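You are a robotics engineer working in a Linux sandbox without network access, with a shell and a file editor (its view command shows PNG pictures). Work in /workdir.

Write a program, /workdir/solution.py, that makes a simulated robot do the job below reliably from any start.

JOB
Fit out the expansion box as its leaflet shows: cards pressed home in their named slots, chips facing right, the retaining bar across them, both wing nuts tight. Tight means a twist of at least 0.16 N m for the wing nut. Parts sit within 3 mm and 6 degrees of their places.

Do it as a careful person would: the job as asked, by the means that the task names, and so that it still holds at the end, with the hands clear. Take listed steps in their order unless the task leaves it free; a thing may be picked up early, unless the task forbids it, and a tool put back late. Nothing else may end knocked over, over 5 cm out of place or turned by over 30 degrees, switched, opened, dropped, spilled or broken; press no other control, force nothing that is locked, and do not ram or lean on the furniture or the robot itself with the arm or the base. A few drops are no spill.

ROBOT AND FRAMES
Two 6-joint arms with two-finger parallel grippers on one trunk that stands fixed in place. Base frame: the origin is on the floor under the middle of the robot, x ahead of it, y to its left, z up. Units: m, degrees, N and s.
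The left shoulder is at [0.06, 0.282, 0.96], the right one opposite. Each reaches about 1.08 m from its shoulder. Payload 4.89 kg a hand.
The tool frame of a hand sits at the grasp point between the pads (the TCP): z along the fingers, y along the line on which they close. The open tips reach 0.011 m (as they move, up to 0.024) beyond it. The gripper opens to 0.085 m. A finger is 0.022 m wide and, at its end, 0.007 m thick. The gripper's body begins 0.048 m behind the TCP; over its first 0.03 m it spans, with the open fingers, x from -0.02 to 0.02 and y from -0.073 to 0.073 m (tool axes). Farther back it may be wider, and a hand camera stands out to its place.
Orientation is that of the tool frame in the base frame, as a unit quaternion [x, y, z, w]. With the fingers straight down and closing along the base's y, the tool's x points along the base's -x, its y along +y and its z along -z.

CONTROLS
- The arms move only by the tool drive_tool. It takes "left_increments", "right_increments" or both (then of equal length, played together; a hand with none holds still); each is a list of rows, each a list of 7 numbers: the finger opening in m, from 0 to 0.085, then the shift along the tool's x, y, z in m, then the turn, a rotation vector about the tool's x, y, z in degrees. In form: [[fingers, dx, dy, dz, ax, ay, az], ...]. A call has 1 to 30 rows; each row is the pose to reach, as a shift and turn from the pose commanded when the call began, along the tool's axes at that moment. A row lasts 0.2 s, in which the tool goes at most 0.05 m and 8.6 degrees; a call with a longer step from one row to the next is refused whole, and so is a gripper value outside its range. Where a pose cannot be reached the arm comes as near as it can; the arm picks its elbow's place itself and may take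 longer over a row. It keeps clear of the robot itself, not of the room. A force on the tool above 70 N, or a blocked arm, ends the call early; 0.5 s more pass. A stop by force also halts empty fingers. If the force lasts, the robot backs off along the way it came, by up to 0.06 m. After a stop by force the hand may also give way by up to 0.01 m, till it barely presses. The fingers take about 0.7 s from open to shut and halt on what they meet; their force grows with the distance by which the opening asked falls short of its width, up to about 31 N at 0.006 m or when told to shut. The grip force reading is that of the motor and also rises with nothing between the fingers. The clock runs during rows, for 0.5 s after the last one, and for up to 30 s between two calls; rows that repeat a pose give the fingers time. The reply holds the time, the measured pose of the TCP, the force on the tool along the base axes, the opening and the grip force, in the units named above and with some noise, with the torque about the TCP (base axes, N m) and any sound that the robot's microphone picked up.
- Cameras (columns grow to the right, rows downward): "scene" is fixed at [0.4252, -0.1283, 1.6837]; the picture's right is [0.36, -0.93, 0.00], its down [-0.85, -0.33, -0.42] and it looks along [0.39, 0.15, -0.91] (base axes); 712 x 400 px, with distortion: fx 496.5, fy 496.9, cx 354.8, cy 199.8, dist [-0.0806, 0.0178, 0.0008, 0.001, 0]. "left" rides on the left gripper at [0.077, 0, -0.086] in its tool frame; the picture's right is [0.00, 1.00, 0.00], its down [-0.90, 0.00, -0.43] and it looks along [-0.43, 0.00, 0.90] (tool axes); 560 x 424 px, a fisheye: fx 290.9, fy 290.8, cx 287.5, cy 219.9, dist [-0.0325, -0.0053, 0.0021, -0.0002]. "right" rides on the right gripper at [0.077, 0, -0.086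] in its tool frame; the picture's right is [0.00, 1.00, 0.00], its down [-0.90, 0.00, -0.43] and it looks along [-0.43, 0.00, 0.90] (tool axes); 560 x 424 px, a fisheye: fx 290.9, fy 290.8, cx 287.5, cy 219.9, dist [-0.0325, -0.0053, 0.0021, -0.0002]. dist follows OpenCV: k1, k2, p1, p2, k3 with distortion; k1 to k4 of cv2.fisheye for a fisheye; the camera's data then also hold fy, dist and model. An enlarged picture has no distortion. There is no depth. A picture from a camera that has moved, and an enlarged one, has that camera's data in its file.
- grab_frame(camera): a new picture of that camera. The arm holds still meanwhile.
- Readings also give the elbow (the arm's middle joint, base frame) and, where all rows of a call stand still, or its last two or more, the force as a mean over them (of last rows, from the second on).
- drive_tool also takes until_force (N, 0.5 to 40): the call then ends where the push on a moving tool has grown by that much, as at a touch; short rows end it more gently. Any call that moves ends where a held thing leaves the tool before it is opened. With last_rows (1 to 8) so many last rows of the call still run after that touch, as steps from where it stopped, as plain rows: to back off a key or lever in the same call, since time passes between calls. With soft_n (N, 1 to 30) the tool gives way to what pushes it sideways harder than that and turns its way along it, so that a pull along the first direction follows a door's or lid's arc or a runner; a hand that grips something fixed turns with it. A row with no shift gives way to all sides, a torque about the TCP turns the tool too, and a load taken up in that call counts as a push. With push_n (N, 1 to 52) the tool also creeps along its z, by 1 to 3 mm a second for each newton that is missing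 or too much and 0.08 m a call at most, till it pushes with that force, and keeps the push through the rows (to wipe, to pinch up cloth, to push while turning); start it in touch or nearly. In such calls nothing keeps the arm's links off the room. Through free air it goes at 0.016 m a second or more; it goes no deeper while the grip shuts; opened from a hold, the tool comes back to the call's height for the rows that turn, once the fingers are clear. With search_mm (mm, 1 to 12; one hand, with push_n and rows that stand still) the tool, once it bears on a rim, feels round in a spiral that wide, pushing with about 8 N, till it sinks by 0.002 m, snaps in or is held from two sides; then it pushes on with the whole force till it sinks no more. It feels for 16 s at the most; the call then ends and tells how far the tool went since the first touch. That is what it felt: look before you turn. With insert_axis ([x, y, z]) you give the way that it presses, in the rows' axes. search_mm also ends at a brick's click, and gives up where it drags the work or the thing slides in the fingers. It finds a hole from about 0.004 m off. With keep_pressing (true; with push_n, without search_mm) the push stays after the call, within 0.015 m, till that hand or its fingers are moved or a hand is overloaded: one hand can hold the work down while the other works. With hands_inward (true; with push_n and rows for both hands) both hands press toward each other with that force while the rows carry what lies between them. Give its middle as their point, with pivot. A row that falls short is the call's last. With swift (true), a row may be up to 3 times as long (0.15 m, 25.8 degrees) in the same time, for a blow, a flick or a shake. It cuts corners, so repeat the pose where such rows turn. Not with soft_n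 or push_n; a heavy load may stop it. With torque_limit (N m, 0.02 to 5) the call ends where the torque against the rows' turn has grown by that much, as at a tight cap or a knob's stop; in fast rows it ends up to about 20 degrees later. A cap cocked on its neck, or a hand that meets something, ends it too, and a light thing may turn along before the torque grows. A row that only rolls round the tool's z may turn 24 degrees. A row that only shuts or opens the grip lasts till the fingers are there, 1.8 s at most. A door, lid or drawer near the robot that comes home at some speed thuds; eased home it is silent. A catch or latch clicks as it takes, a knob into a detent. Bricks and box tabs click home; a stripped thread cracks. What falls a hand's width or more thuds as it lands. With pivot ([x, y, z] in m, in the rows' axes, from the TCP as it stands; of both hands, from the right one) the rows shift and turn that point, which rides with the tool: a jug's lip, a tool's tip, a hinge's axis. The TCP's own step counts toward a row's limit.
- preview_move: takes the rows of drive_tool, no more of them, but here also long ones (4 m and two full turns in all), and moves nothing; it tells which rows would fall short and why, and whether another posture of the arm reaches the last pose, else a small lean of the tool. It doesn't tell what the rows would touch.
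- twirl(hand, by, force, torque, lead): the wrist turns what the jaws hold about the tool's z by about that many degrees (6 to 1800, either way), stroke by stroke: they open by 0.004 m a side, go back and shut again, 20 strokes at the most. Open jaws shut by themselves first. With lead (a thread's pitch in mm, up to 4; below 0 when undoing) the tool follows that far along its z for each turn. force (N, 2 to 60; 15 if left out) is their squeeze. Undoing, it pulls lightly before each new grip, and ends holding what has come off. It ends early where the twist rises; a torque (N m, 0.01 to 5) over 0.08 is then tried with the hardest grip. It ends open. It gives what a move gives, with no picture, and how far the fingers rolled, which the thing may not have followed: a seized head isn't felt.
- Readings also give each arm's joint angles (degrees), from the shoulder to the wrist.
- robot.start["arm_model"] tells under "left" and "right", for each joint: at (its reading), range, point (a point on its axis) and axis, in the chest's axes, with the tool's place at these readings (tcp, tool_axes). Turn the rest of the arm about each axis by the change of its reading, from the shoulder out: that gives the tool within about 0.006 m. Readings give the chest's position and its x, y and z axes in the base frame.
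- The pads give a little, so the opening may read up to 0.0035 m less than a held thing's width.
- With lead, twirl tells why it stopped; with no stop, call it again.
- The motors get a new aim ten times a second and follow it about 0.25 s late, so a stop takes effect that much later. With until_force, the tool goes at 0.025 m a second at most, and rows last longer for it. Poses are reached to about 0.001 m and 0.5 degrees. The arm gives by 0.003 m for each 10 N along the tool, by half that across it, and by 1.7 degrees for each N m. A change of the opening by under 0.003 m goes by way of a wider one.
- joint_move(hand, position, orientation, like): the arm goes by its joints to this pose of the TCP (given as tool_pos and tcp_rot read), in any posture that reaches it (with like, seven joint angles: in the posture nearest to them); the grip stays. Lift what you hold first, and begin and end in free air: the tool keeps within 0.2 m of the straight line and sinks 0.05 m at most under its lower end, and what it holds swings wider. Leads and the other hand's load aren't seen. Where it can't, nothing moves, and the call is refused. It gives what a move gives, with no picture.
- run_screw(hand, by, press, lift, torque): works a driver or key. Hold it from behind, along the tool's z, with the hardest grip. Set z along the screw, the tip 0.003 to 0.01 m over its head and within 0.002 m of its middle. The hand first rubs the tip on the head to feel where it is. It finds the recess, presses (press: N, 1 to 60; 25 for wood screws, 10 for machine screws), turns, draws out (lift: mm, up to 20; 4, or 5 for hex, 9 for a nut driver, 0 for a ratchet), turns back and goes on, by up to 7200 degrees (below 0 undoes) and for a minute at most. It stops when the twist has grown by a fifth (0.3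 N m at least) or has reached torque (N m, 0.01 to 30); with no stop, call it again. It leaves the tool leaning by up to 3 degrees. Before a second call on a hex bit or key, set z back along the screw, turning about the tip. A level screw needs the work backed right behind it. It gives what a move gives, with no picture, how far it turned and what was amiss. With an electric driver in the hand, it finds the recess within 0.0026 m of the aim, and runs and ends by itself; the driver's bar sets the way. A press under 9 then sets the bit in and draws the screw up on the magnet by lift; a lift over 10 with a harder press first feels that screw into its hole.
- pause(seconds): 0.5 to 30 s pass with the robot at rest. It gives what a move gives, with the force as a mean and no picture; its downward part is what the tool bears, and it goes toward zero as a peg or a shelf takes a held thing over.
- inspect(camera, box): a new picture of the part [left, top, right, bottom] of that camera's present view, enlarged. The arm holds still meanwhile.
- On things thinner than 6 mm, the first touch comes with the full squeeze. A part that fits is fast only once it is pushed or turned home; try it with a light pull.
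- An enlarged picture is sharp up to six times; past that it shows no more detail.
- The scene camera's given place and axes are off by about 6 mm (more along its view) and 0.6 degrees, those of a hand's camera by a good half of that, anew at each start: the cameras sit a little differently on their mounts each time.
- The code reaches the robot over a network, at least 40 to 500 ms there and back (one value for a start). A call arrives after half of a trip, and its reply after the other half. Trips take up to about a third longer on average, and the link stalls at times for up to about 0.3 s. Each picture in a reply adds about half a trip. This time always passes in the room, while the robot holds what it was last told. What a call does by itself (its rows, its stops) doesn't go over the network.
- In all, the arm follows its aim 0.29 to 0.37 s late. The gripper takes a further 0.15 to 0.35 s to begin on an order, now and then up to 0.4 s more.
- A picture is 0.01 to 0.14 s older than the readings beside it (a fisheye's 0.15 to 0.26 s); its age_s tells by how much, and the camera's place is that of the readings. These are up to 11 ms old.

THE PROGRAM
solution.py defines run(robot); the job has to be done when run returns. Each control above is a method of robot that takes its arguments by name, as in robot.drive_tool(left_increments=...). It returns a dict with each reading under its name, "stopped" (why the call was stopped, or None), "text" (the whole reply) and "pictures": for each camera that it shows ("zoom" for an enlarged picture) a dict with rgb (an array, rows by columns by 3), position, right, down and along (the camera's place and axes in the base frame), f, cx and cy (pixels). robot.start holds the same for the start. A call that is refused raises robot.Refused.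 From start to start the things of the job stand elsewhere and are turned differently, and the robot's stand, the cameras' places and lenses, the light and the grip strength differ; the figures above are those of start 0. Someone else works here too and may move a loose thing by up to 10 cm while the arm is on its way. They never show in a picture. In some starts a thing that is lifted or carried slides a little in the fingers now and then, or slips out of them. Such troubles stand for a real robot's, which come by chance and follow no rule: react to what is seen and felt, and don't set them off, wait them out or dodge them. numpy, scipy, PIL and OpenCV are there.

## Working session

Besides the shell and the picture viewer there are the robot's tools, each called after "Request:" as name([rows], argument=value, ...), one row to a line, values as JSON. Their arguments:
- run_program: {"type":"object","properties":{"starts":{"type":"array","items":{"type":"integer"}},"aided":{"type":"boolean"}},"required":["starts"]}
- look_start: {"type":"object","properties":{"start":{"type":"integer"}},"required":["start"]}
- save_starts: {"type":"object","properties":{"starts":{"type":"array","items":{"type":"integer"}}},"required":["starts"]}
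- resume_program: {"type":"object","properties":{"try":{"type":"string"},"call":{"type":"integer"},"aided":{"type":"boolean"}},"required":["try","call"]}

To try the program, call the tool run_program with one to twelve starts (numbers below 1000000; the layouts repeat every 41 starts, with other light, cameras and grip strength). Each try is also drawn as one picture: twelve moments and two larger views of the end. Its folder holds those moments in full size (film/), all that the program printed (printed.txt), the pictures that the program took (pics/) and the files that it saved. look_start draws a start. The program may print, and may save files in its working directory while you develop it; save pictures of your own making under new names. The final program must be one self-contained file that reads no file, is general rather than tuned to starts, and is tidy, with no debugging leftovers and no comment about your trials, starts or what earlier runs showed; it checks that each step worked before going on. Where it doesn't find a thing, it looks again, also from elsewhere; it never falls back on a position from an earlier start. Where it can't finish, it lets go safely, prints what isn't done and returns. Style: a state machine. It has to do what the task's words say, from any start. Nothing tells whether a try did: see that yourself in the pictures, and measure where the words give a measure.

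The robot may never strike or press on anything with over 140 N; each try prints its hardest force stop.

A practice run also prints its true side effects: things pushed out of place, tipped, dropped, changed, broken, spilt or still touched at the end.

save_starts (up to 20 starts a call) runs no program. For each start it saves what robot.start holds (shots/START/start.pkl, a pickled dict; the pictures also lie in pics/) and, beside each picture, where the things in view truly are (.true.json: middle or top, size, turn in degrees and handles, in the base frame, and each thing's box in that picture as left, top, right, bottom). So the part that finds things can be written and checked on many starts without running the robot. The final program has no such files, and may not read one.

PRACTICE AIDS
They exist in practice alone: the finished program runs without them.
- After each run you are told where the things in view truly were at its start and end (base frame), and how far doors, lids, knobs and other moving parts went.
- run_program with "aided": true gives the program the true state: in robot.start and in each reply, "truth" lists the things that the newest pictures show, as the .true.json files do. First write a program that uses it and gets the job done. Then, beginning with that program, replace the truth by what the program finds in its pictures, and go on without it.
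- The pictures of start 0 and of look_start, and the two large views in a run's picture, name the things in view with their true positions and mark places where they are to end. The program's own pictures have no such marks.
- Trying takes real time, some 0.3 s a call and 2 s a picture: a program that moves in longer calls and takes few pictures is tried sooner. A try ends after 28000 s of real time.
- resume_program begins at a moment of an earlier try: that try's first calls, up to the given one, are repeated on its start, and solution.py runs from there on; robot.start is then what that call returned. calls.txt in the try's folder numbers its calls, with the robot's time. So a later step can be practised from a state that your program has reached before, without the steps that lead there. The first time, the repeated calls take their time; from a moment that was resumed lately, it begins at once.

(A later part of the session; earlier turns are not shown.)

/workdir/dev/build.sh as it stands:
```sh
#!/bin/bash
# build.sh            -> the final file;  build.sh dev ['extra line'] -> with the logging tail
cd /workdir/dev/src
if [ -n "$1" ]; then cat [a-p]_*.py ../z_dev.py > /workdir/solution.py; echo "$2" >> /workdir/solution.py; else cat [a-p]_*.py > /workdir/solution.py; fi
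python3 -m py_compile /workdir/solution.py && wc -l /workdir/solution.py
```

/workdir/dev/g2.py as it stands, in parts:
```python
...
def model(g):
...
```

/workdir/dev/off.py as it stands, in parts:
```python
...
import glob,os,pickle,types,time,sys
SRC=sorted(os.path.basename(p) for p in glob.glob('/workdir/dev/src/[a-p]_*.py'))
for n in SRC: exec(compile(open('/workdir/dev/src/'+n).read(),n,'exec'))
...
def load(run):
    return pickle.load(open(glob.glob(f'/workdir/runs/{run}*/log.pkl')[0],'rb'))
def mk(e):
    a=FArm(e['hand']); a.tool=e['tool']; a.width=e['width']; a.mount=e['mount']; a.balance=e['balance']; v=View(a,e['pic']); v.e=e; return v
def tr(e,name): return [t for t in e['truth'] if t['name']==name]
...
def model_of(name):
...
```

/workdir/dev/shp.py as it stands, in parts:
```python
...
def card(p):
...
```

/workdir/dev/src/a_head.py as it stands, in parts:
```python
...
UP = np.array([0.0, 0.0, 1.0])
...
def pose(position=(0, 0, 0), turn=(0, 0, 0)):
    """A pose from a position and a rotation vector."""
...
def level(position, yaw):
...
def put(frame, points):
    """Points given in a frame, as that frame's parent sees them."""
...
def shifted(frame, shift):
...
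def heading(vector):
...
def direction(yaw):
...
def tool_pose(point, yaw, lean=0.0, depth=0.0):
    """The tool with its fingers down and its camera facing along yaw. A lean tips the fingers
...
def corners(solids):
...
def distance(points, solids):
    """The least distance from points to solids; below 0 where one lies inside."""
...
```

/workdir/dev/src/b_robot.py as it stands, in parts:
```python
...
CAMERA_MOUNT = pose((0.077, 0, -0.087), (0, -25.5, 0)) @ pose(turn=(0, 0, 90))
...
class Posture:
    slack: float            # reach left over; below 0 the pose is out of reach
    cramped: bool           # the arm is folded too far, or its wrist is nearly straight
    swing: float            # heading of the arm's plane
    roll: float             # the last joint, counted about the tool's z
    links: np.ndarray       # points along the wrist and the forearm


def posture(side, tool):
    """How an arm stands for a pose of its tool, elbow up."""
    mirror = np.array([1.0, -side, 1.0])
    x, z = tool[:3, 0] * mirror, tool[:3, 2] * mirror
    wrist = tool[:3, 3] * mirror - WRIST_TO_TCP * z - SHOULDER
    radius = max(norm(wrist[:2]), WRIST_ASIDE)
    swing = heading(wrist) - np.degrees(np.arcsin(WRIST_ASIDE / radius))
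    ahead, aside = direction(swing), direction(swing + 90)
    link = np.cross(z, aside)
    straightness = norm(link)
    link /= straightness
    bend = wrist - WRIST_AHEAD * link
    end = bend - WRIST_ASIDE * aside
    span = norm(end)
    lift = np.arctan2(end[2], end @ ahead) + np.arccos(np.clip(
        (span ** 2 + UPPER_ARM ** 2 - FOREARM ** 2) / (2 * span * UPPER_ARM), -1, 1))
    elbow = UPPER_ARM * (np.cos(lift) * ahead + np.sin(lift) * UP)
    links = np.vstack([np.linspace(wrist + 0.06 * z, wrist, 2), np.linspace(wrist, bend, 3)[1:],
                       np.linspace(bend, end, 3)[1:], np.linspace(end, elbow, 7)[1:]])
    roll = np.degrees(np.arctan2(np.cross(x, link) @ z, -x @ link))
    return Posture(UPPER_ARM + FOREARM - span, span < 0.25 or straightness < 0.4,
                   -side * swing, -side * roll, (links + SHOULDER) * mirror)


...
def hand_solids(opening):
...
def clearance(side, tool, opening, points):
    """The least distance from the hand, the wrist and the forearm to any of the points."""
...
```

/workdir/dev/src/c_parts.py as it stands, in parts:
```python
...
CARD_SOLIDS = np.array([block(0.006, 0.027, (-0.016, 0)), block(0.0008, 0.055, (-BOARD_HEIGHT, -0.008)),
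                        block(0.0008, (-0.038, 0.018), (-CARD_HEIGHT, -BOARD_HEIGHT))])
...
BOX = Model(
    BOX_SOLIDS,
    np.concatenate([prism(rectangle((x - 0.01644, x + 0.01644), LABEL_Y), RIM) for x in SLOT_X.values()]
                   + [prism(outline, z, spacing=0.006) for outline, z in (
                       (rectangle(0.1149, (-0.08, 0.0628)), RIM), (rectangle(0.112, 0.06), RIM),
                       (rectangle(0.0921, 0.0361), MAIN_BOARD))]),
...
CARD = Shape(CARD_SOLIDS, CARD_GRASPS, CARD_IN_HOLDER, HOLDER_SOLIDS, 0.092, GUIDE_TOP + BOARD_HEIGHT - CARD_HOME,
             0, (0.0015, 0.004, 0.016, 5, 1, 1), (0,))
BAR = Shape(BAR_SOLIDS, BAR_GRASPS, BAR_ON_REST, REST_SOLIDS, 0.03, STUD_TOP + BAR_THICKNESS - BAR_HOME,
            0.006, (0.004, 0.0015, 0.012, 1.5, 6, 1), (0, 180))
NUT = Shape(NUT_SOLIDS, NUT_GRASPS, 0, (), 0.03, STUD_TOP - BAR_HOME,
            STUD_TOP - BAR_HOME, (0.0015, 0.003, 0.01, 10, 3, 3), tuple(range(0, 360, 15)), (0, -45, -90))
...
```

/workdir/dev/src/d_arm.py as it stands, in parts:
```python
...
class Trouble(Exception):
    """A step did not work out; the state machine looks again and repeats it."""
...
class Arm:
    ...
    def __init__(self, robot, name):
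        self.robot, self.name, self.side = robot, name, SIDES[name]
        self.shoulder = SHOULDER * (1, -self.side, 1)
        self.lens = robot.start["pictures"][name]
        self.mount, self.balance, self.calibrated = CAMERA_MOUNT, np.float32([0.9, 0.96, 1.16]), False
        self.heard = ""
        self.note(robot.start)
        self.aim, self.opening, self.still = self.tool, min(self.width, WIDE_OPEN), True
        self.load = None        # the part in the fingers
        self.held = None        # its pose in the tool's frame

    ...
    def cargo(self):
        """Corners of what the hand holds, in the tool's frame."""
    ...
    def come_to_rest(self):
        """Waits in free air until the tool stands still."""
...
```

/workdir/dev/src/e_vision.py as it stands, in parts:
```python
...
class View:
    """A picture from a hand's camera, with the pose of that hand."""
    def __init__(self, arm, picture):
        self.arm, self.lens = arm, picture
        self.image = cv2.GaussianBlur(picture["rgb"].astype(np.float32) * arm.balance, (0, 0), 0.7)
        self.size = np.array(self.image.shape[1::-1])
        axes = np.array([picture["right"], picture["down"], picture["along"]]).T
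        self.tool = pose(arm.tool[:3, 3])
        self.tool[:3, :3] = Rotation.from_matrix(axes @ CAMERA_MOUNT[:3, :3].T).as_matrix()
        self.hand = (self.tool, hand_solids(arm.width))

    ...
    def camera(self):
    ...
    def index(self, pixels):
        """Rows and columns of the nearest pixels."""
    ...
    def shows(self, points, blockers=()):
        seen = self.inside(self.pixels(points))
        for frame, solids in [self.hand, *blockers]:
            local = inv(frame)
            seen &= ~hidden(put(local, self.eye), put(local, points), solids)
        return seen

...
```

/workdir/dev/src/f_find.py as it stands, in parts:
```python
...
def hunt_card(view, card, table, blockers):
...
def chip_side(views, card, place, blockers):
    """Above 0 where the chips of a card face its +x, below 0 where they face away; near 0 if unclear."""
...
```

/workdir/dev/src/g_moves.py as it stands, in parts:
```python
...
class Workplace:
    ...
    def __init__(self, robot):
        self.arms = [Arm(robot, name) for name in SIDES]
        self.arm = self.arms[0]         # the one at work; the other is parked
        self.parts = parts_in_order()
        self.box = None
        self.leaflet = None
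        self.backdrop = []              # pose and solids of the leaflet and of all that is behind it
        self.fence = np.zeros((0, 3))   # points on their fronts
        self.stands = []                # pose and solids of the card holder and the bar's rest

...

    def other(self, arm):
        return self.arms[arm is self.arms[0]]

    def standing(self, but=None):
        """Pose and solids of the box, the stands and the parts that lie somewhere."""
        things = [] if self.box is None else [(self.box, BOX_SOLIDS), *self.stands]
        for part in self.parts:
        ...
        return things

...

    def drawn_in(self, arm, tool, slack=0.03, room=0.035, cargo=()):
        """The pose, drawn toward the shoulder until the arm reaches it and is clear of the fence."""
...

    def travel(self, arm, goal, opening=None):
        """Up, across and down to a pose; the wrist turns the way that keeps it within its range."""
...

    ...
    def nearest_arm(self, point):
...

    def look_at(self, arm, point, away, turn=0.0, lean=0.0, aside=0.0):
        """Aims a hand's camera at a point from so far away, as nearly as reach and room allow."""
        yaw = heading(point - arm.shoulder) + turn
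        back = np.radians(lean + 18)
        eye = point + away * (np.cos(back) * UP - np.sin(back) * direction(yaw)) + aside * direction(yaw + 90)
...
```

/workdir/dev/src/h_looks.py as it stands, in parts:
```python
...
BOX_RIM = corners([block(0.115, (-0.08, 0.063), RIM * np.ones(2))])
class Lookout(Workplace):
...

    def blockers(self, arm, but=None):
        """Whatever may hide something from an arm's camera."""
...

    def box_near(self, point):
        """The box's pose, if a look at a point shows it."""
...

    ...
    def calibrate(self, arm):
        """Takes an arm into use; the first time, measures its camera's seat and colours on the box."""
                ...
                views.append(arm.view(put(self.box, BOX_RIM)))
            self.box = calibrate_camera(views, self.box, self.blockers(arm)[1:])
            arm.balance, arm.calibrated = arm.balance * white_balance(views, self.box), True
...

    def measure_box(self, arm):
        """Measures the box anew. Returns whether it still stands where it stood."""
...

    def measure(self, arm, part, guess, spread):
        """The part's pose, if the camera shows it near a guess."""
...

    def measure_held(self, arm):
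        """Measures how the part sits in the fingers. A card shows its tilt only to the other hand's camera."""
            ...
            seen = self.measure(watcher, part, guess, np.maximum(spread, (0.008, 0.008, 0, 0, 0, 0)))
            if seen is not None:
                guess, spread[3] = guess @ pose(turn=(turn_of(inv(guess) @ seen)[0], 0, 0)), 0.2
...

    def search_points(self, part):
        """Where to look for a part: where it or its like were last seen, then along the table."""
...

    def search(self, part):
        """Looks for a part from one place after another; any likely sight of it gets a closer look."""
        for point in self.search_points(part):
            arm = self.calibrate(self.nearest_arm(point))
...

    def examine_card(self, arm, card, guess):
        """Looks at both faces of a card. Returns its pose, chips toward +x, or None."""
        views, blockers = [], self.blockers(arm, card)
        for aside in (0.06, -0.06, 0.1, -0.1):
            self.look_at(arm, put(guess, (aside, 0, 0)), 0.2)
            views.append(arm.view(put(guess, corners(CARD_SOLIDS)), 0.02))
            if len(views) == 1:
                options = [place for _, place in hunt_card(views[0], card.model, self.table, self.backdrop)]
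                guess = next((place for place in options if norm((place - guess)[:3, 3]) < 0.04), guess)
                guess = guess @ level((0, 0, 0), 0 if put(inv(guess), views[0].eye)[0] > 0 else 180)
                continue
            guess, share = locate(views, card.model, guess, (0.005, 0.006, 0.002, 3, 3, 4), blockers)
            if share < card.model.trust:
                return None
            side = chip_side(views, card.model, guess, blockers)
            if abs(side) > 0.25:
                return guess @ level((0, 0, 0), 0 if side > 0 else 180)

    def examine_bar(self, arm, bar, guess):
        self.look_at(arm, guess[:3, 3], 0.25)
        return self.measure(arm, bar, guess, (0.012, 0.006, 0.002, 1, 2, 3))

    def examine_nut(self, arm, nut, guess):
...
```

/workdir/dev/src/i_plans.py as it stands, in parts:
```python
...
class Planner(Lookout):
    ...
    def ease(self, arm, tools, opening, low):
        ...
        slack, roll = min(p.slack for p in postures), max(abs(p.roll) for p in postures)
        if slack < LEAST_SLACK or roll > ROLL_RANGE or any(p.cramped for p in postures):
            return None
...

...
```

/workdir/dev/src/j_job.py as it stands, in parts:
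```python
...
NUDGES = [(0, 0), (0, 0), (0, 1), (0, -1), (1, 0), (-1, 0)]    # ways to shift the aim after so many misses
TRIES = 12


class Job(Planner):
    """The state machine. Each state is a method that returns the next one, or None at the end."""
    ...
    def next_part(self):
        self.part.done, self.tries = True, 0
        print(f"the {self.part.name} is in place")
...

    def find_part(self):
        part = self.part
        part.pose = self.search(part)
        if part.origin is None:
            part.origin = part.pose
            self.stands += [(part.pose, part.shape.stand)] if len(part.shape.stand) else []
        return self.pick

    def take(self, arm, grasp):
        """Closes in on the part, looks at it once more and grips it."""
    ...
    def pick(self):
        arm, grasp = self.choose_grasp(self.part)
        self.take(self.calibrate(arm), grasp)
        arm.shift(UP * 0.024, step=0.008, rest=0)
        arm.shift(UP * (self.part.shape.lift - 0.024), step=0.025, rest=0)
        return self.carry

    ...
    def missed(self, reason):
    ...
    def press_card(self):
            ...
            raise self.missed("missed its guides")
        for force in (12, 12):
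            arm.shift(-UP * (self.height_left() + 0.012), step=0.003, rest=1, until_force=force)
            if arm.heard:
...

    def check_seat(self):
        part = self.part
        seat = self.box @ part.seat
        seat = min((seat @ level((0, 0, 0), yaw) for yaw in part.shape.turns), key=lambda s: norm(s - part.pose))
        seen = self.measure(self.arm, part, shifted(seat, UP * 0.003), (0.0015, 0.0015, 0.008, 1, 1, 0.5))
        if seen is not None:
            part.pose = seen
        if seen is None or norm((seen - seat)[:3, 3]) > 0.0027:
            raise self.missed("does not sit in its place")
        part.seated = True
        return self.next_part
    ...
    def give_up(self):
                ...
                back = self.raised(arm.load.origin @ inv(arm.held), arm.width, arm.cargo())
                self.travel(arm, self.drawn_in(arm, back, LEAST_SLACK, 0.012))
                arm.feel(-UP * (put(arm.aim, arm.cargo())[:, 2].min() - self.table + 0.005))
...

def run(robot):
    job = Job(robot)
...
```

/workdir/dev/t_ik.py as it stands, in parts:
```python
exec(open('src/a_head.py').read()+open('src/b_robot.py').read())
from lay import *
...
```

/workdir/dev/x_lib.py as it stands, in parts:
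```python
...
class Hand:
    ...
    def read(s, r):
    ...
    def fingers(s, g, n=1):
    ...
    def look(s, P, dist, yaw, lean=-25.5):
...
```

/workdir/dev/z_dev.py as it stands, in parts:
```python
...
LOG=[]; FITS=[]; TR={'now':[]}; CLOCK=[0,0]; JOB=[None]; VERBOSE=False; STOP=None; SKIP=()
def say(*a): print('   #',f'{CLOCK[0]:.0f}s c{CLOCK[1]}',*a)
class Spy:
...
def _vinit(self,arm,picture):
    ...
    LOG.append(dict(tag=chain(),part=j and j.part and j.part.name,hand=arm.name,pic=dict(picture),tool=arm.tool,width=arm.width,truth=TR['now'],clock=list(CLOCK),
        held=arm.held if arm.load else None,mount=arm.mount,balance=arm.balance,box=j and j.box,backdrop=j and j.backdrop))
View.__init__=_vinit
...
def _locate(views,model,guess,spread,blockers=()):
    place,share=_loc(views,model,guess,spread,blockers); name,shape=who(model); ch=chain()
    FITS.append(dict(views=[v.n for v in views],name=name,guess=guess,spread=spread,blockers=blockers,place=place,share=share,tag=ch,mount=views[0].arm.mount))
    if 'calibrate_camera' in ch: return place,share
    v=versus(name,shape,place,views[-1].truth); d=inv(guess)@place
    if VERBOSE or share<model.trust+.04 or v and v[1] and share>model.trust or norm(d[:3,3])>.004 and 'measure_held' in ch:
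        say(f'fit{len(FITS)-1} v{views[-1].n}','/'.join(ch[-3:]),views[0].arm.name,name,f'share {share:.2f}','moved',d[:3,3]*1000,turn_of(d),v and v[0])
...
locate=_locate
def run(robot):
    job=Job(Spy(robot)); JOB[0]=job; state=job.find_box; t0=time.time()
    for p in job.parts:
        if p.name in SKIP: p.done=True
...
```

View /workdir/view/a.png

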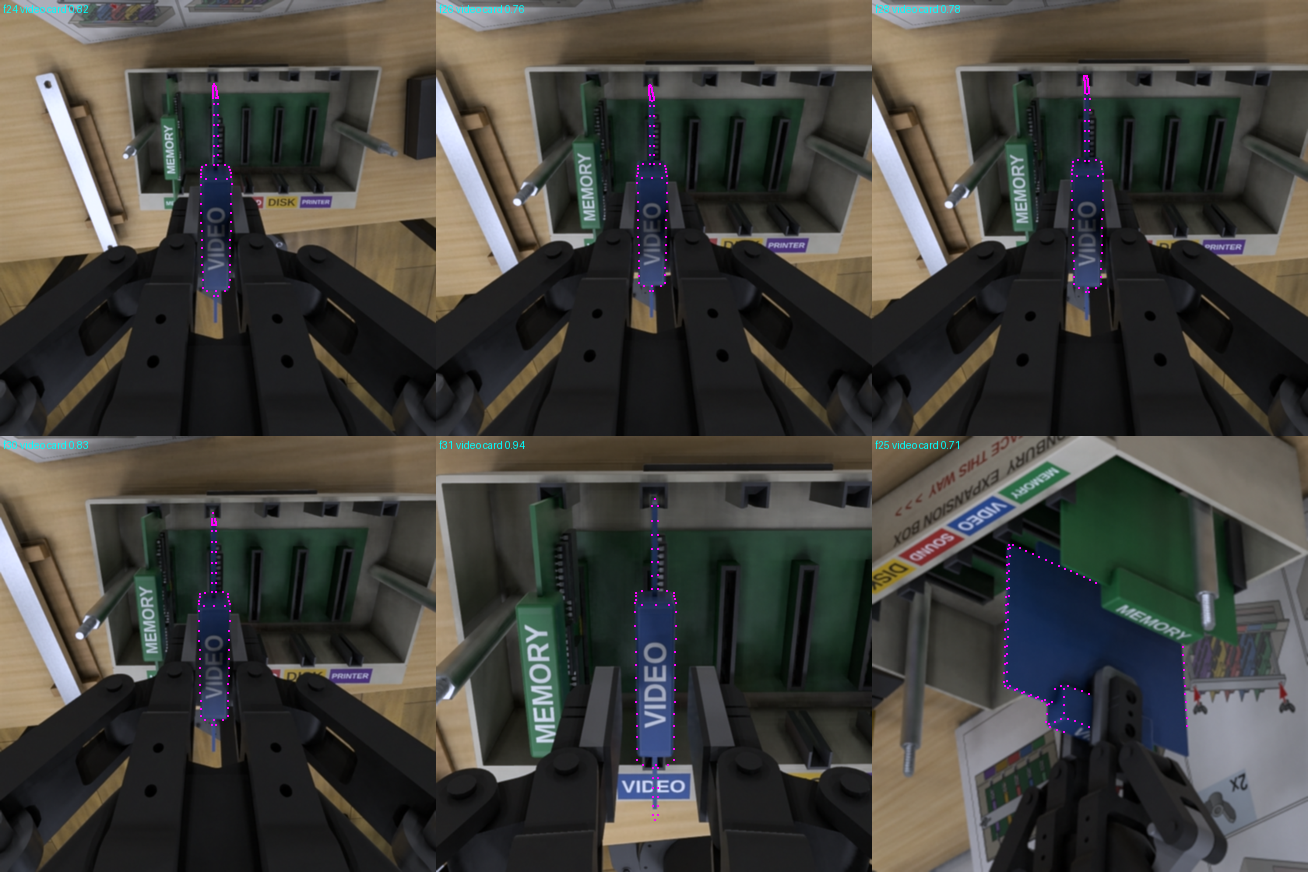

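```bash
cd /workdir/dev; cat > t2.py <<'EOF'
from off import *
import numpy as np
np.set_printoptions(precision=1,suppress=True,linewidth=200,floatmode='fixed')
def err(place,e,name):
    t=tr(e,name)
    if not t: return None
    t=t[0]; c=put(place,(0,0,-.043)); return np.r_[place[:3,:3].T@(c-t['centre'])*1000,np.degrees(np.arccos(place[2,2]))-t['tilt']]
R={k:[] for k in 'abc'}
for run in sys.argv[1:]:
    L,F=load(run)
    for k,(f,g) in enumerate(zip(F,F[1:])):
        if 'measure_held' in f['tag'] and 'card' in f['name'] and 'measure_held' in g['tag'] and L[f['views'][0]]['held'] is None and L[g['views'][0]]['held'] is not None:
            ew,eo=L[f['views'][0]],L[g['views'][0]]; w,o=mk(ew),mk(eo); m=model_of(f['name']); bl=f['blockers']
            a=err(g['place'],eo,f['name'])
            if a is None: continue
            guess=f['guess']; sp=CARD.play
            p,s=locate([w,o],m,guess,sp,bl); b=err(p,eo,f['name'])
            B,sb=locate([w],BOX,ew['box'],(.004,.004,.004,0,0,0),bl[1:]+[(guess,CARD_SOLIDS)])
            w.tool=ew['box']@inv(B)@w.tool
            p2,s2=locate([w,o],m,guess,sp,bl); c=err(p2,eo,f['name'])
            print(run,k,a,b,f'{s:.2f}',c,f'{s2:.2f} box {sb:.2f}',w.camera[:3,:3].T@(B-ew['box'])[:3,3]*1000)
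            for key,v in zip('abc',(a,b,c)): R[key].append(v)
for k in R: print(k,np.sqrt(np.mean(np.square(R[k]),0)).round(2).tolist(),np.abs(R[k]).max(0))
EOF
python3 t2.py 026 027_start1 027_start3 027_start6 2>&1 | sed 's/027_start//'
```

```text
026 15 [-0.9  0.1 -0.3  0.3] [-0.7 -1.8  0.4  0.1] 0.76 [-0.8 -0.3  0.2  0.2] 0.81 box 0.88 [-1.2 -0.1  1.0]
026 17 [-0.6 -0.2 -0.4  0.4] [-0.5 -1.7  0.3  0.2] 0.79 [-0.6 -0.3 -0.3  0.5] 0.82 box 0.96 [-1.2 -0.1  0.8]
026 23 [-0.5  0.2 -0.9 -0.3] [-0.6  2.2 -1.6  0.2] 0.65 [-0.5 -0.1 -0.7 -0.3] 0.86 box 0.91 [-2.2  0.4  1.2]
026 25 [-0.3  0.4 -0.7  0.4] [-0.2  1.9 -0.7  0.6] 0.73 [-0.2  0.0 -0.4  0.3] 0.79 box 0.95 [-2.0  0.2  0.0]
026 35 [-0.8  0.4 -0.3 -0.5] [-0.4 -1.0  0.7  0.0] 0.70 [-0.7 -0.0  0.5 -0.3] 0.76 box 0.98 [-1.3  0.1  0.5]
026 37 [-0.6 -0.4 -0.5  0.1] [-0.6 -1.7  0.6  0.7] 0.88 [-0.7 -0.5 -0.2  0.1] 0.93 box 0.99 [-1.3  0.1 -0.2]
026 43 [-0.4  0.4  0.0 -0.6] [-0.3 -0.1  0.4 -0.5] 0.66 [-0.4  0.1  0.3 -0.4] 0.80 box 1.00 [-1.2 -0.2  0.0]
026 45 [-0.4 -0.0 -0.6  0.4] [-0.4 -1.7  0.4  0.8] 0.82 [-0.5 -0.8 -0.1  1.2] 0.86 box 0.98 [-1.2  0.1  0.9]
026 51 [-0.1  0.2 -0.1  0.5] [ 0.0 -0.9 -0.1  0.5] 0.65 [-0.0 -0.9 -0.3  0.4] 0.65 box 0.82 [-0.1  0.2 -0.0]
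026 53 [0.1 0.1 0.2 0.5] [ 0.1 -1.2  0.1  0.4] 0.78 [ 0.0  0.0 -0.0  0.3] 0.81 box 0.98 [-1.2  0.0  0.3]
3 15 [ 0.2 -0.4  0.2  0.6] [ 0.3 -0.4  0.3  0.2] 0.75 [ 0.2 -3.1  1.7  0.7] 0.65 box 0.80 [ 1.5 -0.5  0.6]
3 17 [-0.3  0.2 -0.1  0.7] [-0.3  0.1 -0.1  0.6] 0.82 [-0.3  0.2 -0.3  0.6] 0.82 box 0.84 [-0.1  0.1 -0.9]
3 23 [-0.2  0.3  1.0  0.6] [ 0.2 -0.0  0.4  0.4] 0.76 [0.1 0.2 0.2 0.5] 0.73 box 0.93 [-0.3  0.4  0.6]
3 25 [-0.2 -3.1 -1.6  0.6] [-0.2 -0.8  0.4  0.2] 0.75 [-0.3 -0.7  0.3  0.3] 0.74 box 0.89 [-0.1  0.2  0.6]
3 27 [ 0.1 -1.0 -0.4  1.1] [-0.1 -0.4  0.2  0.5] 0.73 [-0.3 -0.4  0.3  0.5] 0.74 box 0.90 [-0.2  0.2  0.6]
3 29 [ 0.2 -0.8  0.4  0.8] [-0.4 -0.7  0.5  1.1] 0.74 [-0.3 -0.7  0.1  1.0] 0.66 box 0.89 [-0.1  0.2  0.5]
6 9 [-0.2  0.2  0.5  0.0] [ 0.2 -3.4  3.4  0.3] 0.62 [-0.1 -0.6  1.4  0.2] 0.78 box 0.76 [-2.0  2.1  0.8]
6 11 [-0.1  0.4 -0.3  0.1] [ 0.2 -3.4  2.9  0.4] 0.62 [-0.0 -0.1  0.3  0.1] 0.74 box 0.77 [-2.0  1.9  0.2]
6 17 [-0.2 -0.6 -0.5  1.1] [-0.0 -4.5 -3.7  0.8] 0.57 [ 0.1 -0.2 -0.0  0.4] 0.69 box 0.74 [-2.4  2.3  1.3]
6 19 [-0.4 -0.5 -0.5  0.9] [-0.3 -3.6 -2.7  0.9] 0.55 [-0.1  0.5  0.5  0.0] 0.72 box 0.76 [-2.3  2.3  1.1]
6 21 [0.1 1.4 1.4 1.3] [ 0.2 -4.9 -3.9 -0.7] 0.58 [ 0.4 -0.3  0.3  1.0] 0.66 box 0.77 [-2.3  2.3  1.1]
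6 23 [ 0.4 -1.4 -0.4  1.4] [ 0.5 -3.4 -2.0  0.5] 0.62 [ 0.3 -0.1  0.8  0.4] 0.82 box 0.77 [-2.3  2.3  1.1]
6 29 [-0.3  0.4  0.2  0.4] [ 0.1 -3.6  3.2  0.0] 0.64 [-0.1 -0.6  1.2  0.2] 0.79 box 0.73 [-2.2  2.2  1.5]
6 31 [ 0.1  0.1 -0.8 -0.6] [ 0.3 -3.6  2.1 -0.2] 0.64 [ 0.2 -0.6  0.0 -0.4] 0.77 box 0.78 [-2.0  2.1  1.2]
6 37 [ 0.5  0.0 -0.0 -0.3] [ 0.8 -3.5  2.7 -0.6] 0.64 [ 0.6 -0.5  0.6 -0.4] 0.75 box 0.69 [-2.2  2.2  1.1]
6 39 [-0.2 -0.2  0.6  0.1] [-0.1 -3.9  3.3  0.2] 0.67 [-0.1 -0.7  1.0  0.1] 0.80 box 0.78 [-2.4  2.3  1.9]
6 45 [ 0.6  0.5  0.1 -0.3] [ 1.1 -3.2  2.5 -0.5] 0.61 [ 0.9 -0.0  0.6 -0.5] 0.78 box 0.69 [-2.5  2.2  1.6]
6 47 [ 0.3 -0.3  0.1  0.0] [ 0.6 -3.5  2.6  0.2] 0.63 [ 0.5 -0.6  0.5  0.1] 0.81 box 0.79 [-2.1  2.2  1.1]
a [0.4, 0.79, 0.61, 0.64] [0.9 3.1 1.6 1.4]
b [0.43, 2.64, 1.99, 0.52] [1.1 4.9 3.9 1.1]
c [0.41, 0.74, 0.61, 0.49] [0.9 3.1 1.7 1.2]
```

```bash
cd /workdir/dev; cat > ed.py <<'EOF'
def sub(f,a,b,n=1):
    f='/workdir/dev/'+(f if '/' in f or f.startswith('z_') or f=='off.py' else 'src/'+f)
    s=open(f).read(); assert s.count(a)>=1,(f,a); assert n==0 or s.count(a)==n,(f,a,s.count(a)); open(f,'w').write(s.replace(a,b))
def cut(f,a,b,new):
    "replace from a up to (not including) b"
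    f='/workdir/dev/'+(f if '/' in f or f.startswith('z_') or f=='off.py' else 'src/'+f)
    s=open(f).read(); assert s.count(a)==1,(f,a,s.count(a)); i=s.index(a); j=s.index(b,i+1) if b else len(s); open(f,'w').write(s[:i]+new+s[j:])
EOF
python3 - <<'EOF'
from ed import *
sub('b_robot.py','''    cramped: bool           # the arm is folded too far, or its wrist is nearly straight
''','''    folded: bool            # the elbow is bent too far, or leans back toward the trunk
    locked: bool            # the wrist is nearly straight
''')
sub('b_robot.py','span < 0.25 or straightness < 0.4,','span < 0.25 or lift > np.radians(122), straightness < 0.4,')
sub('i_plans.py','any(p.cramped for p in postures)','any(p.folded or p.locked for p in postures)')
cut('g_moves.py','    def drawn_in(','    def travel(','''    def within_reach(self, arm, tool, slack=0.03, room=0.035, cargo=()):
        """The pose, moved from or toward the shoulder until the arm can take it, clear of the fence."""
        step = 0.008 * direction(heading(tool[:3, 3] - arm.shoulder))
        for _ in range(70):
            if not arm.posture(tool).folded:
                break
            tool = shifted(tool, step)
        for _ in range(70):
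            free = clearance(arm.side, tool, arm.opening, self.fence)
            if len(cargo):
                free = min(free, distance(put(inv(tool), self.fence), [(cargo.min(0), cargo.max(0))]))
            if arm.posture(tool).slack >= slack and free >= room or arm.posture(shifted(tool, -step)).folded:
                break
            tool = shifted(tool, -step)
        return tool

''')
sub('g_moves.py','drawn_in','within_reach',0); sub('j_job.py','drawn_in','within_reach',0)
cut('g_moves.py','        back = np.radians(lean + 18)','        self.travel(arm, self.within','''        for lean in range(lean, -20, -4):
            back = np.radians(lean + 18)
            eye = point + away * (np.cos(back) * UP - np.sin(back) * direction(yaw)) + aside * direction(yaw + 90)
            tool = tool_pose(eye, yaw, lean) @ pose(-CAMERA_MOUNT[:3, 3])
            if not arm.posture(tool).folded and (eye - arm.shoulder) @ direction(yaw) > 0.25:
                break
''')
sub('g_moves.py','turn=0.0, lean=0.0, aside=0.0','turn=0.0, lean=0, aside=0.0')
sub('g_moves.py','''        self.arm = self.arms[0]         # the one''','''        self.arms[0].partner, self.arms[1].partner = self.arms[::-1]
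        self.arm = self.arms[0]         # the one''')
cut('g_moves.py','    def other(self, arm):','    def standing','')
import re
for f in ('h_looks.py','j_job.py'):
    p='/workdir/dev/src/'+f; s=open(p).read(); s=re.sub(r'self\.other\((self\.arm|arm)\)',r'\1.partner',s); open(p,'w').write(s)
sub('d_arm.py','''        self.lens = robot''','''        self.partner = None     # the other arm
        self.lens = robot''')
sub('e_vision.py','self.hand = (self.tool, hand_solids(arm.width))','self.hands = [(owner.tool, hand_solids(owner.width)) for owner in (arm, arm.partner)]')
sub('e_vision.py','[self.hand, *blockers]','[*self.hands, *blockers]')
cut('h_looks.py','    def blockers(','    def box_near','''    def blockers(self, but=None):
        """Whatever may hide something from a camera, apart from the hands. The box comes first."""
        loads = [(arm.tool @ arm.held, arm.load.shape.solids) for arm in self.arms if arm.load and arm.load is not but]
        return [*self.standing(but), *self.backdrop, *loads]

''')
sub('h_looks.py','self.blockers(arm)','self.blockers()',0)
sub('h_looks.py','self.blockers(arm, card)','self.blockers(card)')
cut('h_looks.py','    def measure(self','    def search_points','''    def measure(self, arm, part, guess, spread, more_views=()):
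        """The part's pose, if the camera shows it near a guess."""
        view = arm.view(put(guess, corners(part.shape.solids)), max(0.01, *spread[:3]))
        for views, trust in [([*more_views, view], 0.85)] * len(more_views) + [([view], 1)]:
            place, share = locate(views, part.model, guess, spread, self.blockers(part))
            if share > trust * part.model.trust:
                return place

    def side_views(self, points):
        """The parked hand's view of points near the box, set right by the box in the same picture."""
        if norm((points.mean(0) - self.box[:3, 3])) > 0.25:
            return []
        view = self.arm.partner.view(np.vstack([put(self.box, BOX_RIM), points]))
        place, share = locate([view], BOX, self.box, (0.01, 0.01, 0.01, 0, 0, 0), self.blockers()[1:])
        view.tool = self.box @ inv(place) @ view.tool
        return [view] if share > BOX.trust else []

    def measure_held(self, arm):
        """Measures how the part sits in the fingers. A card shows its tilt only to the other hand's camera."""
        part = arm.load
        arm.come_to_rest()
        more_views = self.side_views(put(arm.tool, arm.cargo())) if part.shape is not NUT else []
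        for wider in (1, 2.5):
            seen = self.measure(arm, part, arm.tool @ arm.held, np.multiply(part.shape.play, wider), more_views)
            if seen is not None:
                arm.held = inv(arm.tool) @ seen
                return
        raise Trouble(f"the {part.name} is not to be seen in the {arm.name} hand")

''')
cut('h_looks.py','    def examine_card','    def examine_bar','''    def examine_card(self, arm, card, guess):
        self.look_at(arm, put(guess, (0.06, 0, 0)), 0.2)
        view = arm.view(put(guess, corners(CARD_SOLIDS)), 0.02)
        options = [place for _, place in hunt_card(view, card.model, self.table, self.backdrop)]
        guess = next((place for place in options if norm((place - guess)[:3, 3]) < 0.04), guess)
        return self.both_faces(arm, card, guess, (0.005, 0.006, 0.002, 3, 3, 4), view)

    def both_faces(self, arm, card, guess, spread, view):
        """Adds views of an upright card until both faces were seen. Returns its pose, chips toward +x, or None."""
        views, blockers = [view], self.blockers(card)
        guess = guess @ level((0, 0, 0), 0 if put(inv(guess), view.eye)[0] > 0 else 180)
        for aside in (-0.06, 0.1, -0.1):
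            self.look_at(arm, put(guess, (aside, 0, 0)), 0.2)
            views.append(arm.view(put(guess, corners(CARD_SOLIDS)), 0.02))
            place, share = locate(views, card.model, guess, spread, blockers)
            if share < card.model.trust:
                return None
            side = chip_side(views, card.model, place, blockers)
            if abs(side) > 0.25:
                return place @ level((0, 0, 0), 0 if side > 0 else 180)

''')
cut('j_job.py','    def check_seat(self):','        if seen is not None:','''    def check_seat(self):
        arm, part = self.arm, self.part
        seat = self.box @ part.seat
        seat = min((seat @ level((0, 0, 0), yaw) for yaw in part.shape.turns), key=lambda s: norm(s - part.pose))
        guess, spread = shifted(seat, UP * 0.003), (0.0015, 0.0015, 0.008, 1, 1, 0.5)
        points = put(guess, corners(part.shape.solids))
        self.look_at(arm, put(guess, (0.06 * (part.shape is CARD), 0, 0)), 0.2)
        self.measure_box(arm)
        seen = self.measure(arm, part, guess, spread, self.side_views(points))
''')
sub('z_dev.py',"held=arm.held if arm.load else None,","held=arm.held if arm.load else None,hands=self.hands,")
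sub('z_dev.py',"place=place,share=share,tag=ch,","place=place,share=share,tag=ch,tools=[v.tool for v in views],")
sub('z_dev.py',"share<model.trust+.04 or v and v[1] and share>model.trust or","share<model.trust+.04*(len(views)==1) or v and v[1] and 'side_views' not in ch or")
sub('off.py',"glob.glob(f'/workdir/runs/{run}*/log.pkl')[0]","(glob.glob(f'/workdir/runs/{run}/log.pkl')+glob.glob(f'/workdir/runs/{run}_*/log.pkl'))[0]")
sub('off.py',"a.balance=e['balance']; v=View(a,e['pic']); v.e=e;","a.balance=e['balance']; a.partner=a; v=View(a,e['pic']); v.e=e; v.hands=e.get('hands',v.hands);")
EOF
grep -n "check_seat" -A22 src/j_job.py | sed -n 30,70p
```

```text
209-    def start_nut(self):
210-        """Turns the nut onto its thread, and makes sure with a light pull before letting go."""
211-        arm, nut = self.arm, self.part
212-        arm.shift(-UP * 0.012, step=0.002, rest=0, until_force=2.5)
213-        arm.shift(-UP * 0.0012, rest=1)
214-        axis = (arm.tool @ arm.held)[:3, 3]
215-        arm.move(*(turned(arm.aim, axis, UP * yaw) for yaw in np.linspace(0, NUT.sweep[-1], 13)[1:]))
```

```bash
cd /workdir/dev; python3 - <<'EOF'
from ed import *
cut('j_job.py','    def check_seat(self):','    def start_nut','''    def offset(self):
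        """How far any corner of the part, as last seen, is from where it belongs."""
        part = self.part
        points = corners(part.shape.solids[:2])
        return min(norm(put(part.pose, points) - put(self.box @ part.seat @ level((0, 0, 0), yaw), points), axis=1).max()
                   for yaw in part.shape.turns)

    def check_seat(self):
        seen = self.seen_in_box(self.arm, self.part, 0.008)
        if seen is not None:
            self.part.pose = seen
        if seen is None or self.offset() > IN_PLACE:
            raise self.missed("does not sit in its place")
        return self.next_part

''')
sub('j_job.py','''        self.part.done, self.tries = True, 0''','''        self.part.seated, self.part.done, self.tries = True, True, 0''')
sub('j_job.py','''        part.pose = self.search(part)
''','''        part.pose = self.search(part)
        if part.shape is not NUT and self.offset() <= IN_PLACE:
            return self.next_part
''')
sub('j_job.py','''TRIES = 12
''','''IN_PLACE = 0.0028
TRIES = 12
''')
sub('j_job.py','''        self.take(self.calibrate(arm), grasp)
''','''        self.take(self.calibrate(arm), grasp)
        if self.part.shape is CARD and self.offset() < 0.015 and self.part.misses % 3:
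            return self.press_card
''')
sub('j_job.py','''        for force in (12, 12):
''','''        for force in (12, 12 + 4 * min(card.misses, 3)):
''')
sub('h_looks.py','''    def search(self, part):
        """Looks for a part from one place after another; any likely sight of it gets a closer look."""
''','''    def seen_in_box(self, arm, part, height):
        """The pose of a card or the bar, if it is in its place or within a height over it."""
        self.look_at(arm, put(self.box @ part.seat, (0.06 * (part.shape is CARD), 0, 0)), 0.2)
        self.measure_box(arm)
        guess = shifted(self.box @ part.seat, UP * height / 2)
        if part.shape is BAR:
            return self.measure(arm, part, guess, (height / 4, height / 4, height, 200 * height, 300 * height, 1))
        spread = (0.002, 0.001 + height / 6, 0.002 + height / 2, 250 * height, 1 + 60 * height, 1)
        return self.both_faces(arm, part, guess, spread, arm.view(put(guess, corners(CARD_SOLIDS)), 0.02))

    def search(self, part):
        """Looks for a part from one place after another; any likely sight of it gets a closer look."""
        seat = put(self.box, part.seat[:3, 3])
        if part.pose is not None and part.shape is not NUT and norm((part.pose[:3, 3] - seat)[:2]) < 0.03:
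            place = self.seen_in_box(self.calibrate(self.nearest_arm(seat)), part, part.shape.entry + 0.004)
            if place is not None:
                return place
''')
cut('z_dev.py','def run(robot):','    for p in job.parts:','''NOTURN=False; DROP=None
class DJob(Job):
    def run_nut_down(self):
        return self.next_part if NOTURN else Job.run_nut_down(self)
    def gallery(self,part):
        name='wing nut' if part.shape is NUT else part.name
        near=np.r_[part.pose[:2,3],.78]; arm=self.calibrate(self.nearest_arm(near)); self.look_at(arm,near,.35); arm.view([near],.2)
        ts=[t for t in TR['now'] if t['name']==name]
        if not ts: return say('LYING nowhere')
        t=min(ts,key=lambda t:norm((near-t['centre'])[:2])); say('LYING',len(LOG)-1,t); c=np.array(t['centre'])
        for aside,lean in ((0,0),(.09,0),(-.09,0),(0,-30)):
            self.look_at(arm,c,.24,lean=lean,aside=aside); arm.view([c],{CARD:.09,BAR:.14,NUT:.035}[part.shape])
    def search(self,part):
        try: return Job.search(self,part)
        except Trouble:
            if GALLERY and part.pose is not None: self.gallery(part); part.done=True; self.tries=0; self.part=next((p for p in self.parts if not p.done),None); say('SKIPPED',part.name)
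            raise
GALLERY=False
def run(robot):
    job=DJob(Spy(robot)); JOB[0]=job; state=job.find_box; t0=time.time()
''')
EOF
./build.sh dev 'NOTURN=True; GALLERY=True; TRIES=5'
```

```text
1651 /workdir/solution.py
```

Request:
run_program(starts=[2,3,4,7,8,10,11,13,14,15,22,31], aided=true)

```text
start 2: the program ran to its end; ended at 418 s after 299 calls; force stops 0; side effects: none; picture: runs/028_start2/film.png
truly, at the start (base frame, m): expansion box middle [0.767, 0.0, 0.8], turned -85.0 degrees; retaining bar middle [0.719, 0.186, 0.759], turned 17.0 degrees; memory card middle [0.783, -0.309, 0.788], turned -100.0 degrees; video card middle [0.802, -0.201, 0.788], turned 80.0 degrees; sound card middle [0.777, -0.345, 0.788], turned -100.0 degrees; disk card middle [0.796, -0.239, 0.788], turned -100.0 degrees; printer card middle [0.79, -0.272, 0.788], turned 80.0 degrees; wing nut middle [0.776, 0.292, 0.748], turned 145.0 degrees; wing nut middle [0.82, 0.418, 0.748], turned 149.0 degrees; bar rest middle [0.719, 0.186, 0.747], turned -73.0 degrees; card holder middle [0.79, -0.273, 0.752], turned -100.0 degrees; microswitch middle [0.533, -0.64, 0.745], turned 70.0 degrees; expansion box leaflet middle [0.931, 0.0, 0.889], turned -90.0 degrees
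truly, at the end (base frame, m): expansion box middle [0.767, 0.0, 0.8], turned -85.0 degrees; retaining bar middle [0.719, 0.186, 0.759], turned 17.0 degrees; memory card middle [0.769, 0.073, 0.801], turned -85.0 degrees; video card middle [0.802, -0.201, 0.788], turned -100.0 degrees; sound card middle [0.777, -0.345, 0.788], turned -100.0 degrees; disk card middle [0.796, -0.239, 0.788], turned -100.0 degrees; printer card middle [0.79, -0.272, 0.788], turned 80.0 degrees; wing nut middle [0.776, 0.292, 0.748], turned 145.0 degrees; wing nut middle [0.82, 0.418, 0.748], turned 149.0 degrees; folded club t-shirt middle [0.482, 0.638, 0.771], turned -89.0 degrees; folded club t-shirt middle [0.485, 0.642, 0.75], turned -91.0 degrees; microswitch middle [0.533, -0.64, 0.745], turned 70.0 degrees
   # 0s c0 find_box memory card left
   # 10s c6 survey memory card left
   # 121s c83 fit16 v24 carry/measure_held/measure left memory card share 0.74 moved [-0.3  0.6 -0.6] [0.4 0.3 0.3] err [ 0.4  0.4 -1.6] yaw 0.2 tilt 0.6/0
the memory card is in place
   # 198s c142 fit29 v40 carry/measure_held/measure left video card share 0.78 moved [ 0.3 -0.2 -8.7] [-0.5  0.1 -0.0] err [-0.8 -0.3 -0.5] yaw -0.1 tilt 0.7/1
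TROUBLE [238.2, 171] check_seat the video card does not sit in its place
   # 286s c204 fit43 v56 carry/measure_held/measure left video card share 0.80 moved [-0.2  1.3 -6.4] [-0.6 -0.1 -0.3] err [-0.4  0.3 -0.3] yaw -0.3 tilt 0.7/0
TROUBLE [307.2, 220] press_card the video card does not go home
TROUBLE [333.0, 242] press_card the video card does not go home
TROUBLE [357.2, 262] press_card the video card does not go home
TROUBLE [372.5, 274] press_card the video card does not go home
   # 376s c279 fit63 v76 carry/measure_held/measure left video card share 0.79 moved [ 0.1  0.0 -5.5] [ 0.5  0.1 -0.0] err [-0.4  0.0 -0.9] yaw 0.1 tilt 0.5/1
   # 383s c285 fit65 v78 carry/measure_held/measure left video card share 0.88 moved [-0.0  0.0 -5.7] [-0.5 -0.1  0.0] err [-0.4 -0.1 -0.3] yaw 0.2 tilt 0.5/0
TROUBLE [393.2, 292] press_card the video card does not go home
   # 393s c292 give_up video card right
   # 412s c298 finish video card right
left: ['video card', 'sound card', 'disk card', 'printer card', 'retaining bar', 'left wing nut', 'right wing nut'] [417.5, 299] 81 views 480s real

start 3: the program ran to its end; ended at 225 s after 163 calls; force stops 0; side effects: none; picture: runs/028_start3/film.png
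truly, at the start (base frame, m): expansion box middle [0.799, -0.015, 0.8], turned -97.0 degrees; retaining bar middle [0.776, 0.179, 0.759], turned 4.0 degrees; memory card middle [0.801, -0.34, 0.788], turned -86.0 degrees; video card middle [0.793, -0.23, 0.788], turned 94.0 degrees; sound card middle [0.803, -0.376, 0.788], turned -86.0 degrees; disk card middle [0.795, -0.268, 0.788], turned -86.0 degrees; printer card middle [0.798, -0.302, 0.788], turned 94.0 degrees; wing nut middle [0.782, 0.342, 0.748], turned 32.0 degrees; wing nut middle [0.979, 0.222, 0.748], turned 35.0 degrees; bar rest middle [0.776, 0.179, 0.747], turned -86.0 degrees; card holder middle [0.798, -0.303, 0.752], turned -86.0 degrees; expansion box leaflet middle [0.968, -0.065, 0.889], turned -90.0 degrees; microswitch middle [0.583, -0.69, 0.745], turned 70.0 degrees
truly, at the end (base frame, m): expansion box middle [0.799, -0.015, 0.8], turned -97.0 degrees; retaining bar middle [0.776, 0.179, 0.759], turned 4.0 degrees; memory card middle [0.816, 0.056, 0.801], turned -97.0 degrees; video card middle [0.793, -0.23, 0.788], turned 94.0 degrees; sound card middle [0.803, -0.376, 0.788], turned -86.0 degrees; disk card middle [0.795, -0.268, 0.788], turned -86.0 degrees; printer card middle [0.798, -0.302, 0.788], turned 94.0 degrees; wing nut middle [0.782, 0.342, 0.748], turned 32.0 degrees; wing nut middle [0.979, 0.222, 0.748], turned 35.0 degrees; expansion box leaflet middle [0.968, -0.065, 0.889], turned -90.0 degrees; bar rest middle [0.776, 0.179, 0.747], turned -86.0 degrees; card holder middle [0.798, -0.303, 0.752], turned -86.0 degrees
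   # 0s c0 find_box memory card left
   # 10s c6 survey memory card left
TROUBLE [159.1, 117] check_seat the memory card does not sit in its place
   # 215s c154 LYING 43 {'name': 'memory card', 'centre': [0.816, 0.056, 0.801], 'size': [0.012, 0.11, 0.086], 'yaw': -97.0, 'tilt': 0, 'foot_top_z': [0.758, 0.844]}
Traceback (most recent call last):
  File "solution.py", line 1631, in search
    try: return Job.search(self,part)
                ~~~~~~~~~~^^^^^^^^^^^
  File "solution.py", line 1141, in search
    raise Trouble(f"the {part.name} is not to be found")
<run_path>.Trouble: the memory card is not to be found

During handling of the above exception, another exception occurred:

Traceback (most recent call last):
  File "solution.py", line 1645, in run
    try: state=state()
               ~~~~~^^
  File "solution.py", line 1303, in find_part
    part.pose = self.search(part)
                ~~~~~~~~~~~^^^^^^
  File "solution.py", line 1633, in search
    if GALLERY and part.pose is not None: self.gallery(part); part.done=True; self.tries=0; self.part=next((p for p in self.parts if not p.done),None); say('SKIPPED',part.name)
                                          ~~~~~~~~~~~~^^^^^^
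  File "solution.py", line 1629, in gallery
    self.look_at(arm,c,.24,lean=lean,aside=aside); arm.view([c],{CARD:.09,BAR:.14,NUT:.035}[part.shape])
    ~~~~~~~~~~~~^^^^^^^^^^^^^^^^^^^^^^^^^^^^^^^^^
  File "solution.py", line 1002, in look_at
    self.travel(arm, self.within_reach(arm, self.raised(tool, WIDE_OPEN, arm.cargo())),
                                                        ^^^^
UnboundLocalError: cannot access local variable 'tool' where it is not associated with a value
left: ['memory card', 'video card', 'sound card', 'disk card', 'printer card', 'retaining bar', 'left wing nut', 'right wing nut'] [224.6, 163] 47 views 260s real

start 4: the program ran to its end; ended at 219 s after 161 calls; force stops 0; side effects: none; picture: runs/028_start4/film.png
truly, at the start (base frame, m): expansion box middle [0.734, 0.006, 0.8], turned -100.0 degrees; retaining bar middle [0.752, 0.205, 0.759], turned -3.0 degrees; memory card middle [0.732, -0.295, 0.788], turned -92.0 degrees; video card middle [0.736, -0.185, 0.788], turned 88.0 degrees; sound card middle [0.731, -0.331, 0.788], turned -92.0 degrees; disk card middle [0.735, -0.223, 0.788], turned -92.0 degrees; printer card middle [0.734, -0.257, 0.788], turned 88.0 degrees; wing nut middle [0.668, 0.376, 0.748], turned -56.0 degrees; wing nut middle [0.821, 0.28, 0.748], turned -69.0 degrees; bar rest middle [0.752, 0.205, 0.747], turned -93.0 degrees; card holder middle [0.734, -0.258, 0.752], turned -92.0 degrees
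truly, at the end (base frame, m): expansion box middle [0.734, 0.006, 0.8], turned -100.0 degrees; retaining bar middle [0.752, 0.205, 0.759], turned -3.0 degrees; memory card middle [0.755, 0.075, 0.801], turned -100.0 degrees; video card middle [0.736, -0.185, 0.788], turned 88.0 degrees; sound card middle [0.731, -0.331, 0.788], turned -92.0 degrees; disk card middle [0.735, -0.224, 0.788], turned -92.0 degrees; printer card middle [0.734, -0.257, 0.788], turned 88.0 degrees; wing nut middle [0.668, 0.376, 0.748], turned -56.0 degrees; wing nut middle [0.821, 0.28, 0.748], turned -69.0 degrees; expansion box leaflet middle [0.933, -0.04, 0.889], turned -91.0 degrees; bar rest middle [0.752, 0.205, 0.747], turned -93.0 degrees; card holder middle [0.734, -0.258, 0.752], turned -92.0 degrees; microswitch middle [0.533, -0.64, 0.745], turned 70.0 degrees
   # 0s c0 find_box memory card left
   # 8s c4 survey memory card left
   # 117s c82 fit16 v24 carry/measure_held/measure left memory card share 0.63 moved [-0.0  2.6 -6.4] [0.0 0.5 0.4] err [ 1.5 -0.1 -1.1] yaw 0.2 tilt 0.9/1
TROUBLE [154.6, 115] check_seat the memory card does not sit in its place
   # 210s c152 LYING 45 {'name': 'memory card', 'centre': [0.755, 0.075, 0.801], 'size': [0.012, 0.11, 0.086], 'yaw': -100.0, 'tilt': 0, 'foot_top_z': [0.758, 0.844]}
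Traceback (most recent call last):
  File "solution.py", line 1631, in search
    try: return Job.search(self,part)
                ~~~~~~~~~~^^^^^^^^^^^
  File "solution.py", line 1141, in search
    raise Trouble(f"the {part.name} is not to be found")
<run_path>.Trouble: the memory card is not to be found

During handling of the above exception, another exception occurred:

Traceback (most recent call last):
  File "solution.py", line 1645, in run
    try: state=state()
               ~~~~~^^
  File "solution.py", line 1303, in find_part
    part.pose = self.search(part)
                ~~~~~~~~~~~^^^^^^
  File "solution.py", line 1633, in search
    if GALLERY and part.pose is not None: self.gallery(part); part.done=True; self.tries=0; self.part=next((p for p in self.parts if not p.done),None); say('SKIPPED',part.name)
                                          ~~~~~~~~~~~~^^^^^^
  File "solution.py", line 1629, in gallery
    self.look_at(arm,c,.24,lean=lean,aside=aside); arm.view([c],{CARD:.09,BAR:.14,NUT:.035}[part.shape])
    ~~~~~~~~~~~~^^^^^^^^^^^^^^^^^^^^^^^^^^^^^^^^^
  File "solution.py", line 1002, in look_at
    self.travel(arm, self.within_reach(arm, self.raised(tool, WIDE_OPEN, arm.cargo())),
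                                                        ^^^^
UnboundLocalError: cannot access local variable 'tool' where it is not associated with a value
left: ['memory card', 'video card', 'sound card', 'disk card', 'printer card', 'retaining bar', 'left wing nut', 'right wing nut'] [219.2, 161] 49 views 258s real

start 7: the program ran to its end; ended at 547 s after 403 calls; force stops 0; side effects: none; picture: runs/028_start7/film.png
truly, at the start (base frame, m): expansion box middle [0.738, 0.062, 0.8], turned 96.0 degrees; retaining bar middle [0.821, 0.283, 0.759], turned -1.0 degrees; memory card middle [0.716, -0.234, 0.788], turned -97.0 degrees; video card middle [0.729, -0.124, 0.788], turned 83.0 degrees; sound card middle [0.712, -0.27, 0.788], turned -97.0 degrees; disk card middle [0.725, -0.162, 0.788], turned -97.0 degrees; printer card middle [0.721, -0.196, 0.788], turned 83.0 degrees; wing nut middle [0.682, 0.333, 0.748], turned 1.0 degrees; wing nut middle [0.733, 0.38, 0.748], turned -31.0 degrees; card holder middle [0.721, -0.197, 0.752], turned -97.0 degrees; expansion box leaflet middle [0.903, 0.013, 0.889], turned -93.0 degrees; microswitch middle [0.533, -0.59, 0.745], turned 70.0 degrees; bar rest middle [0.821, 0.283, 0.747], turned -91.0 degrees
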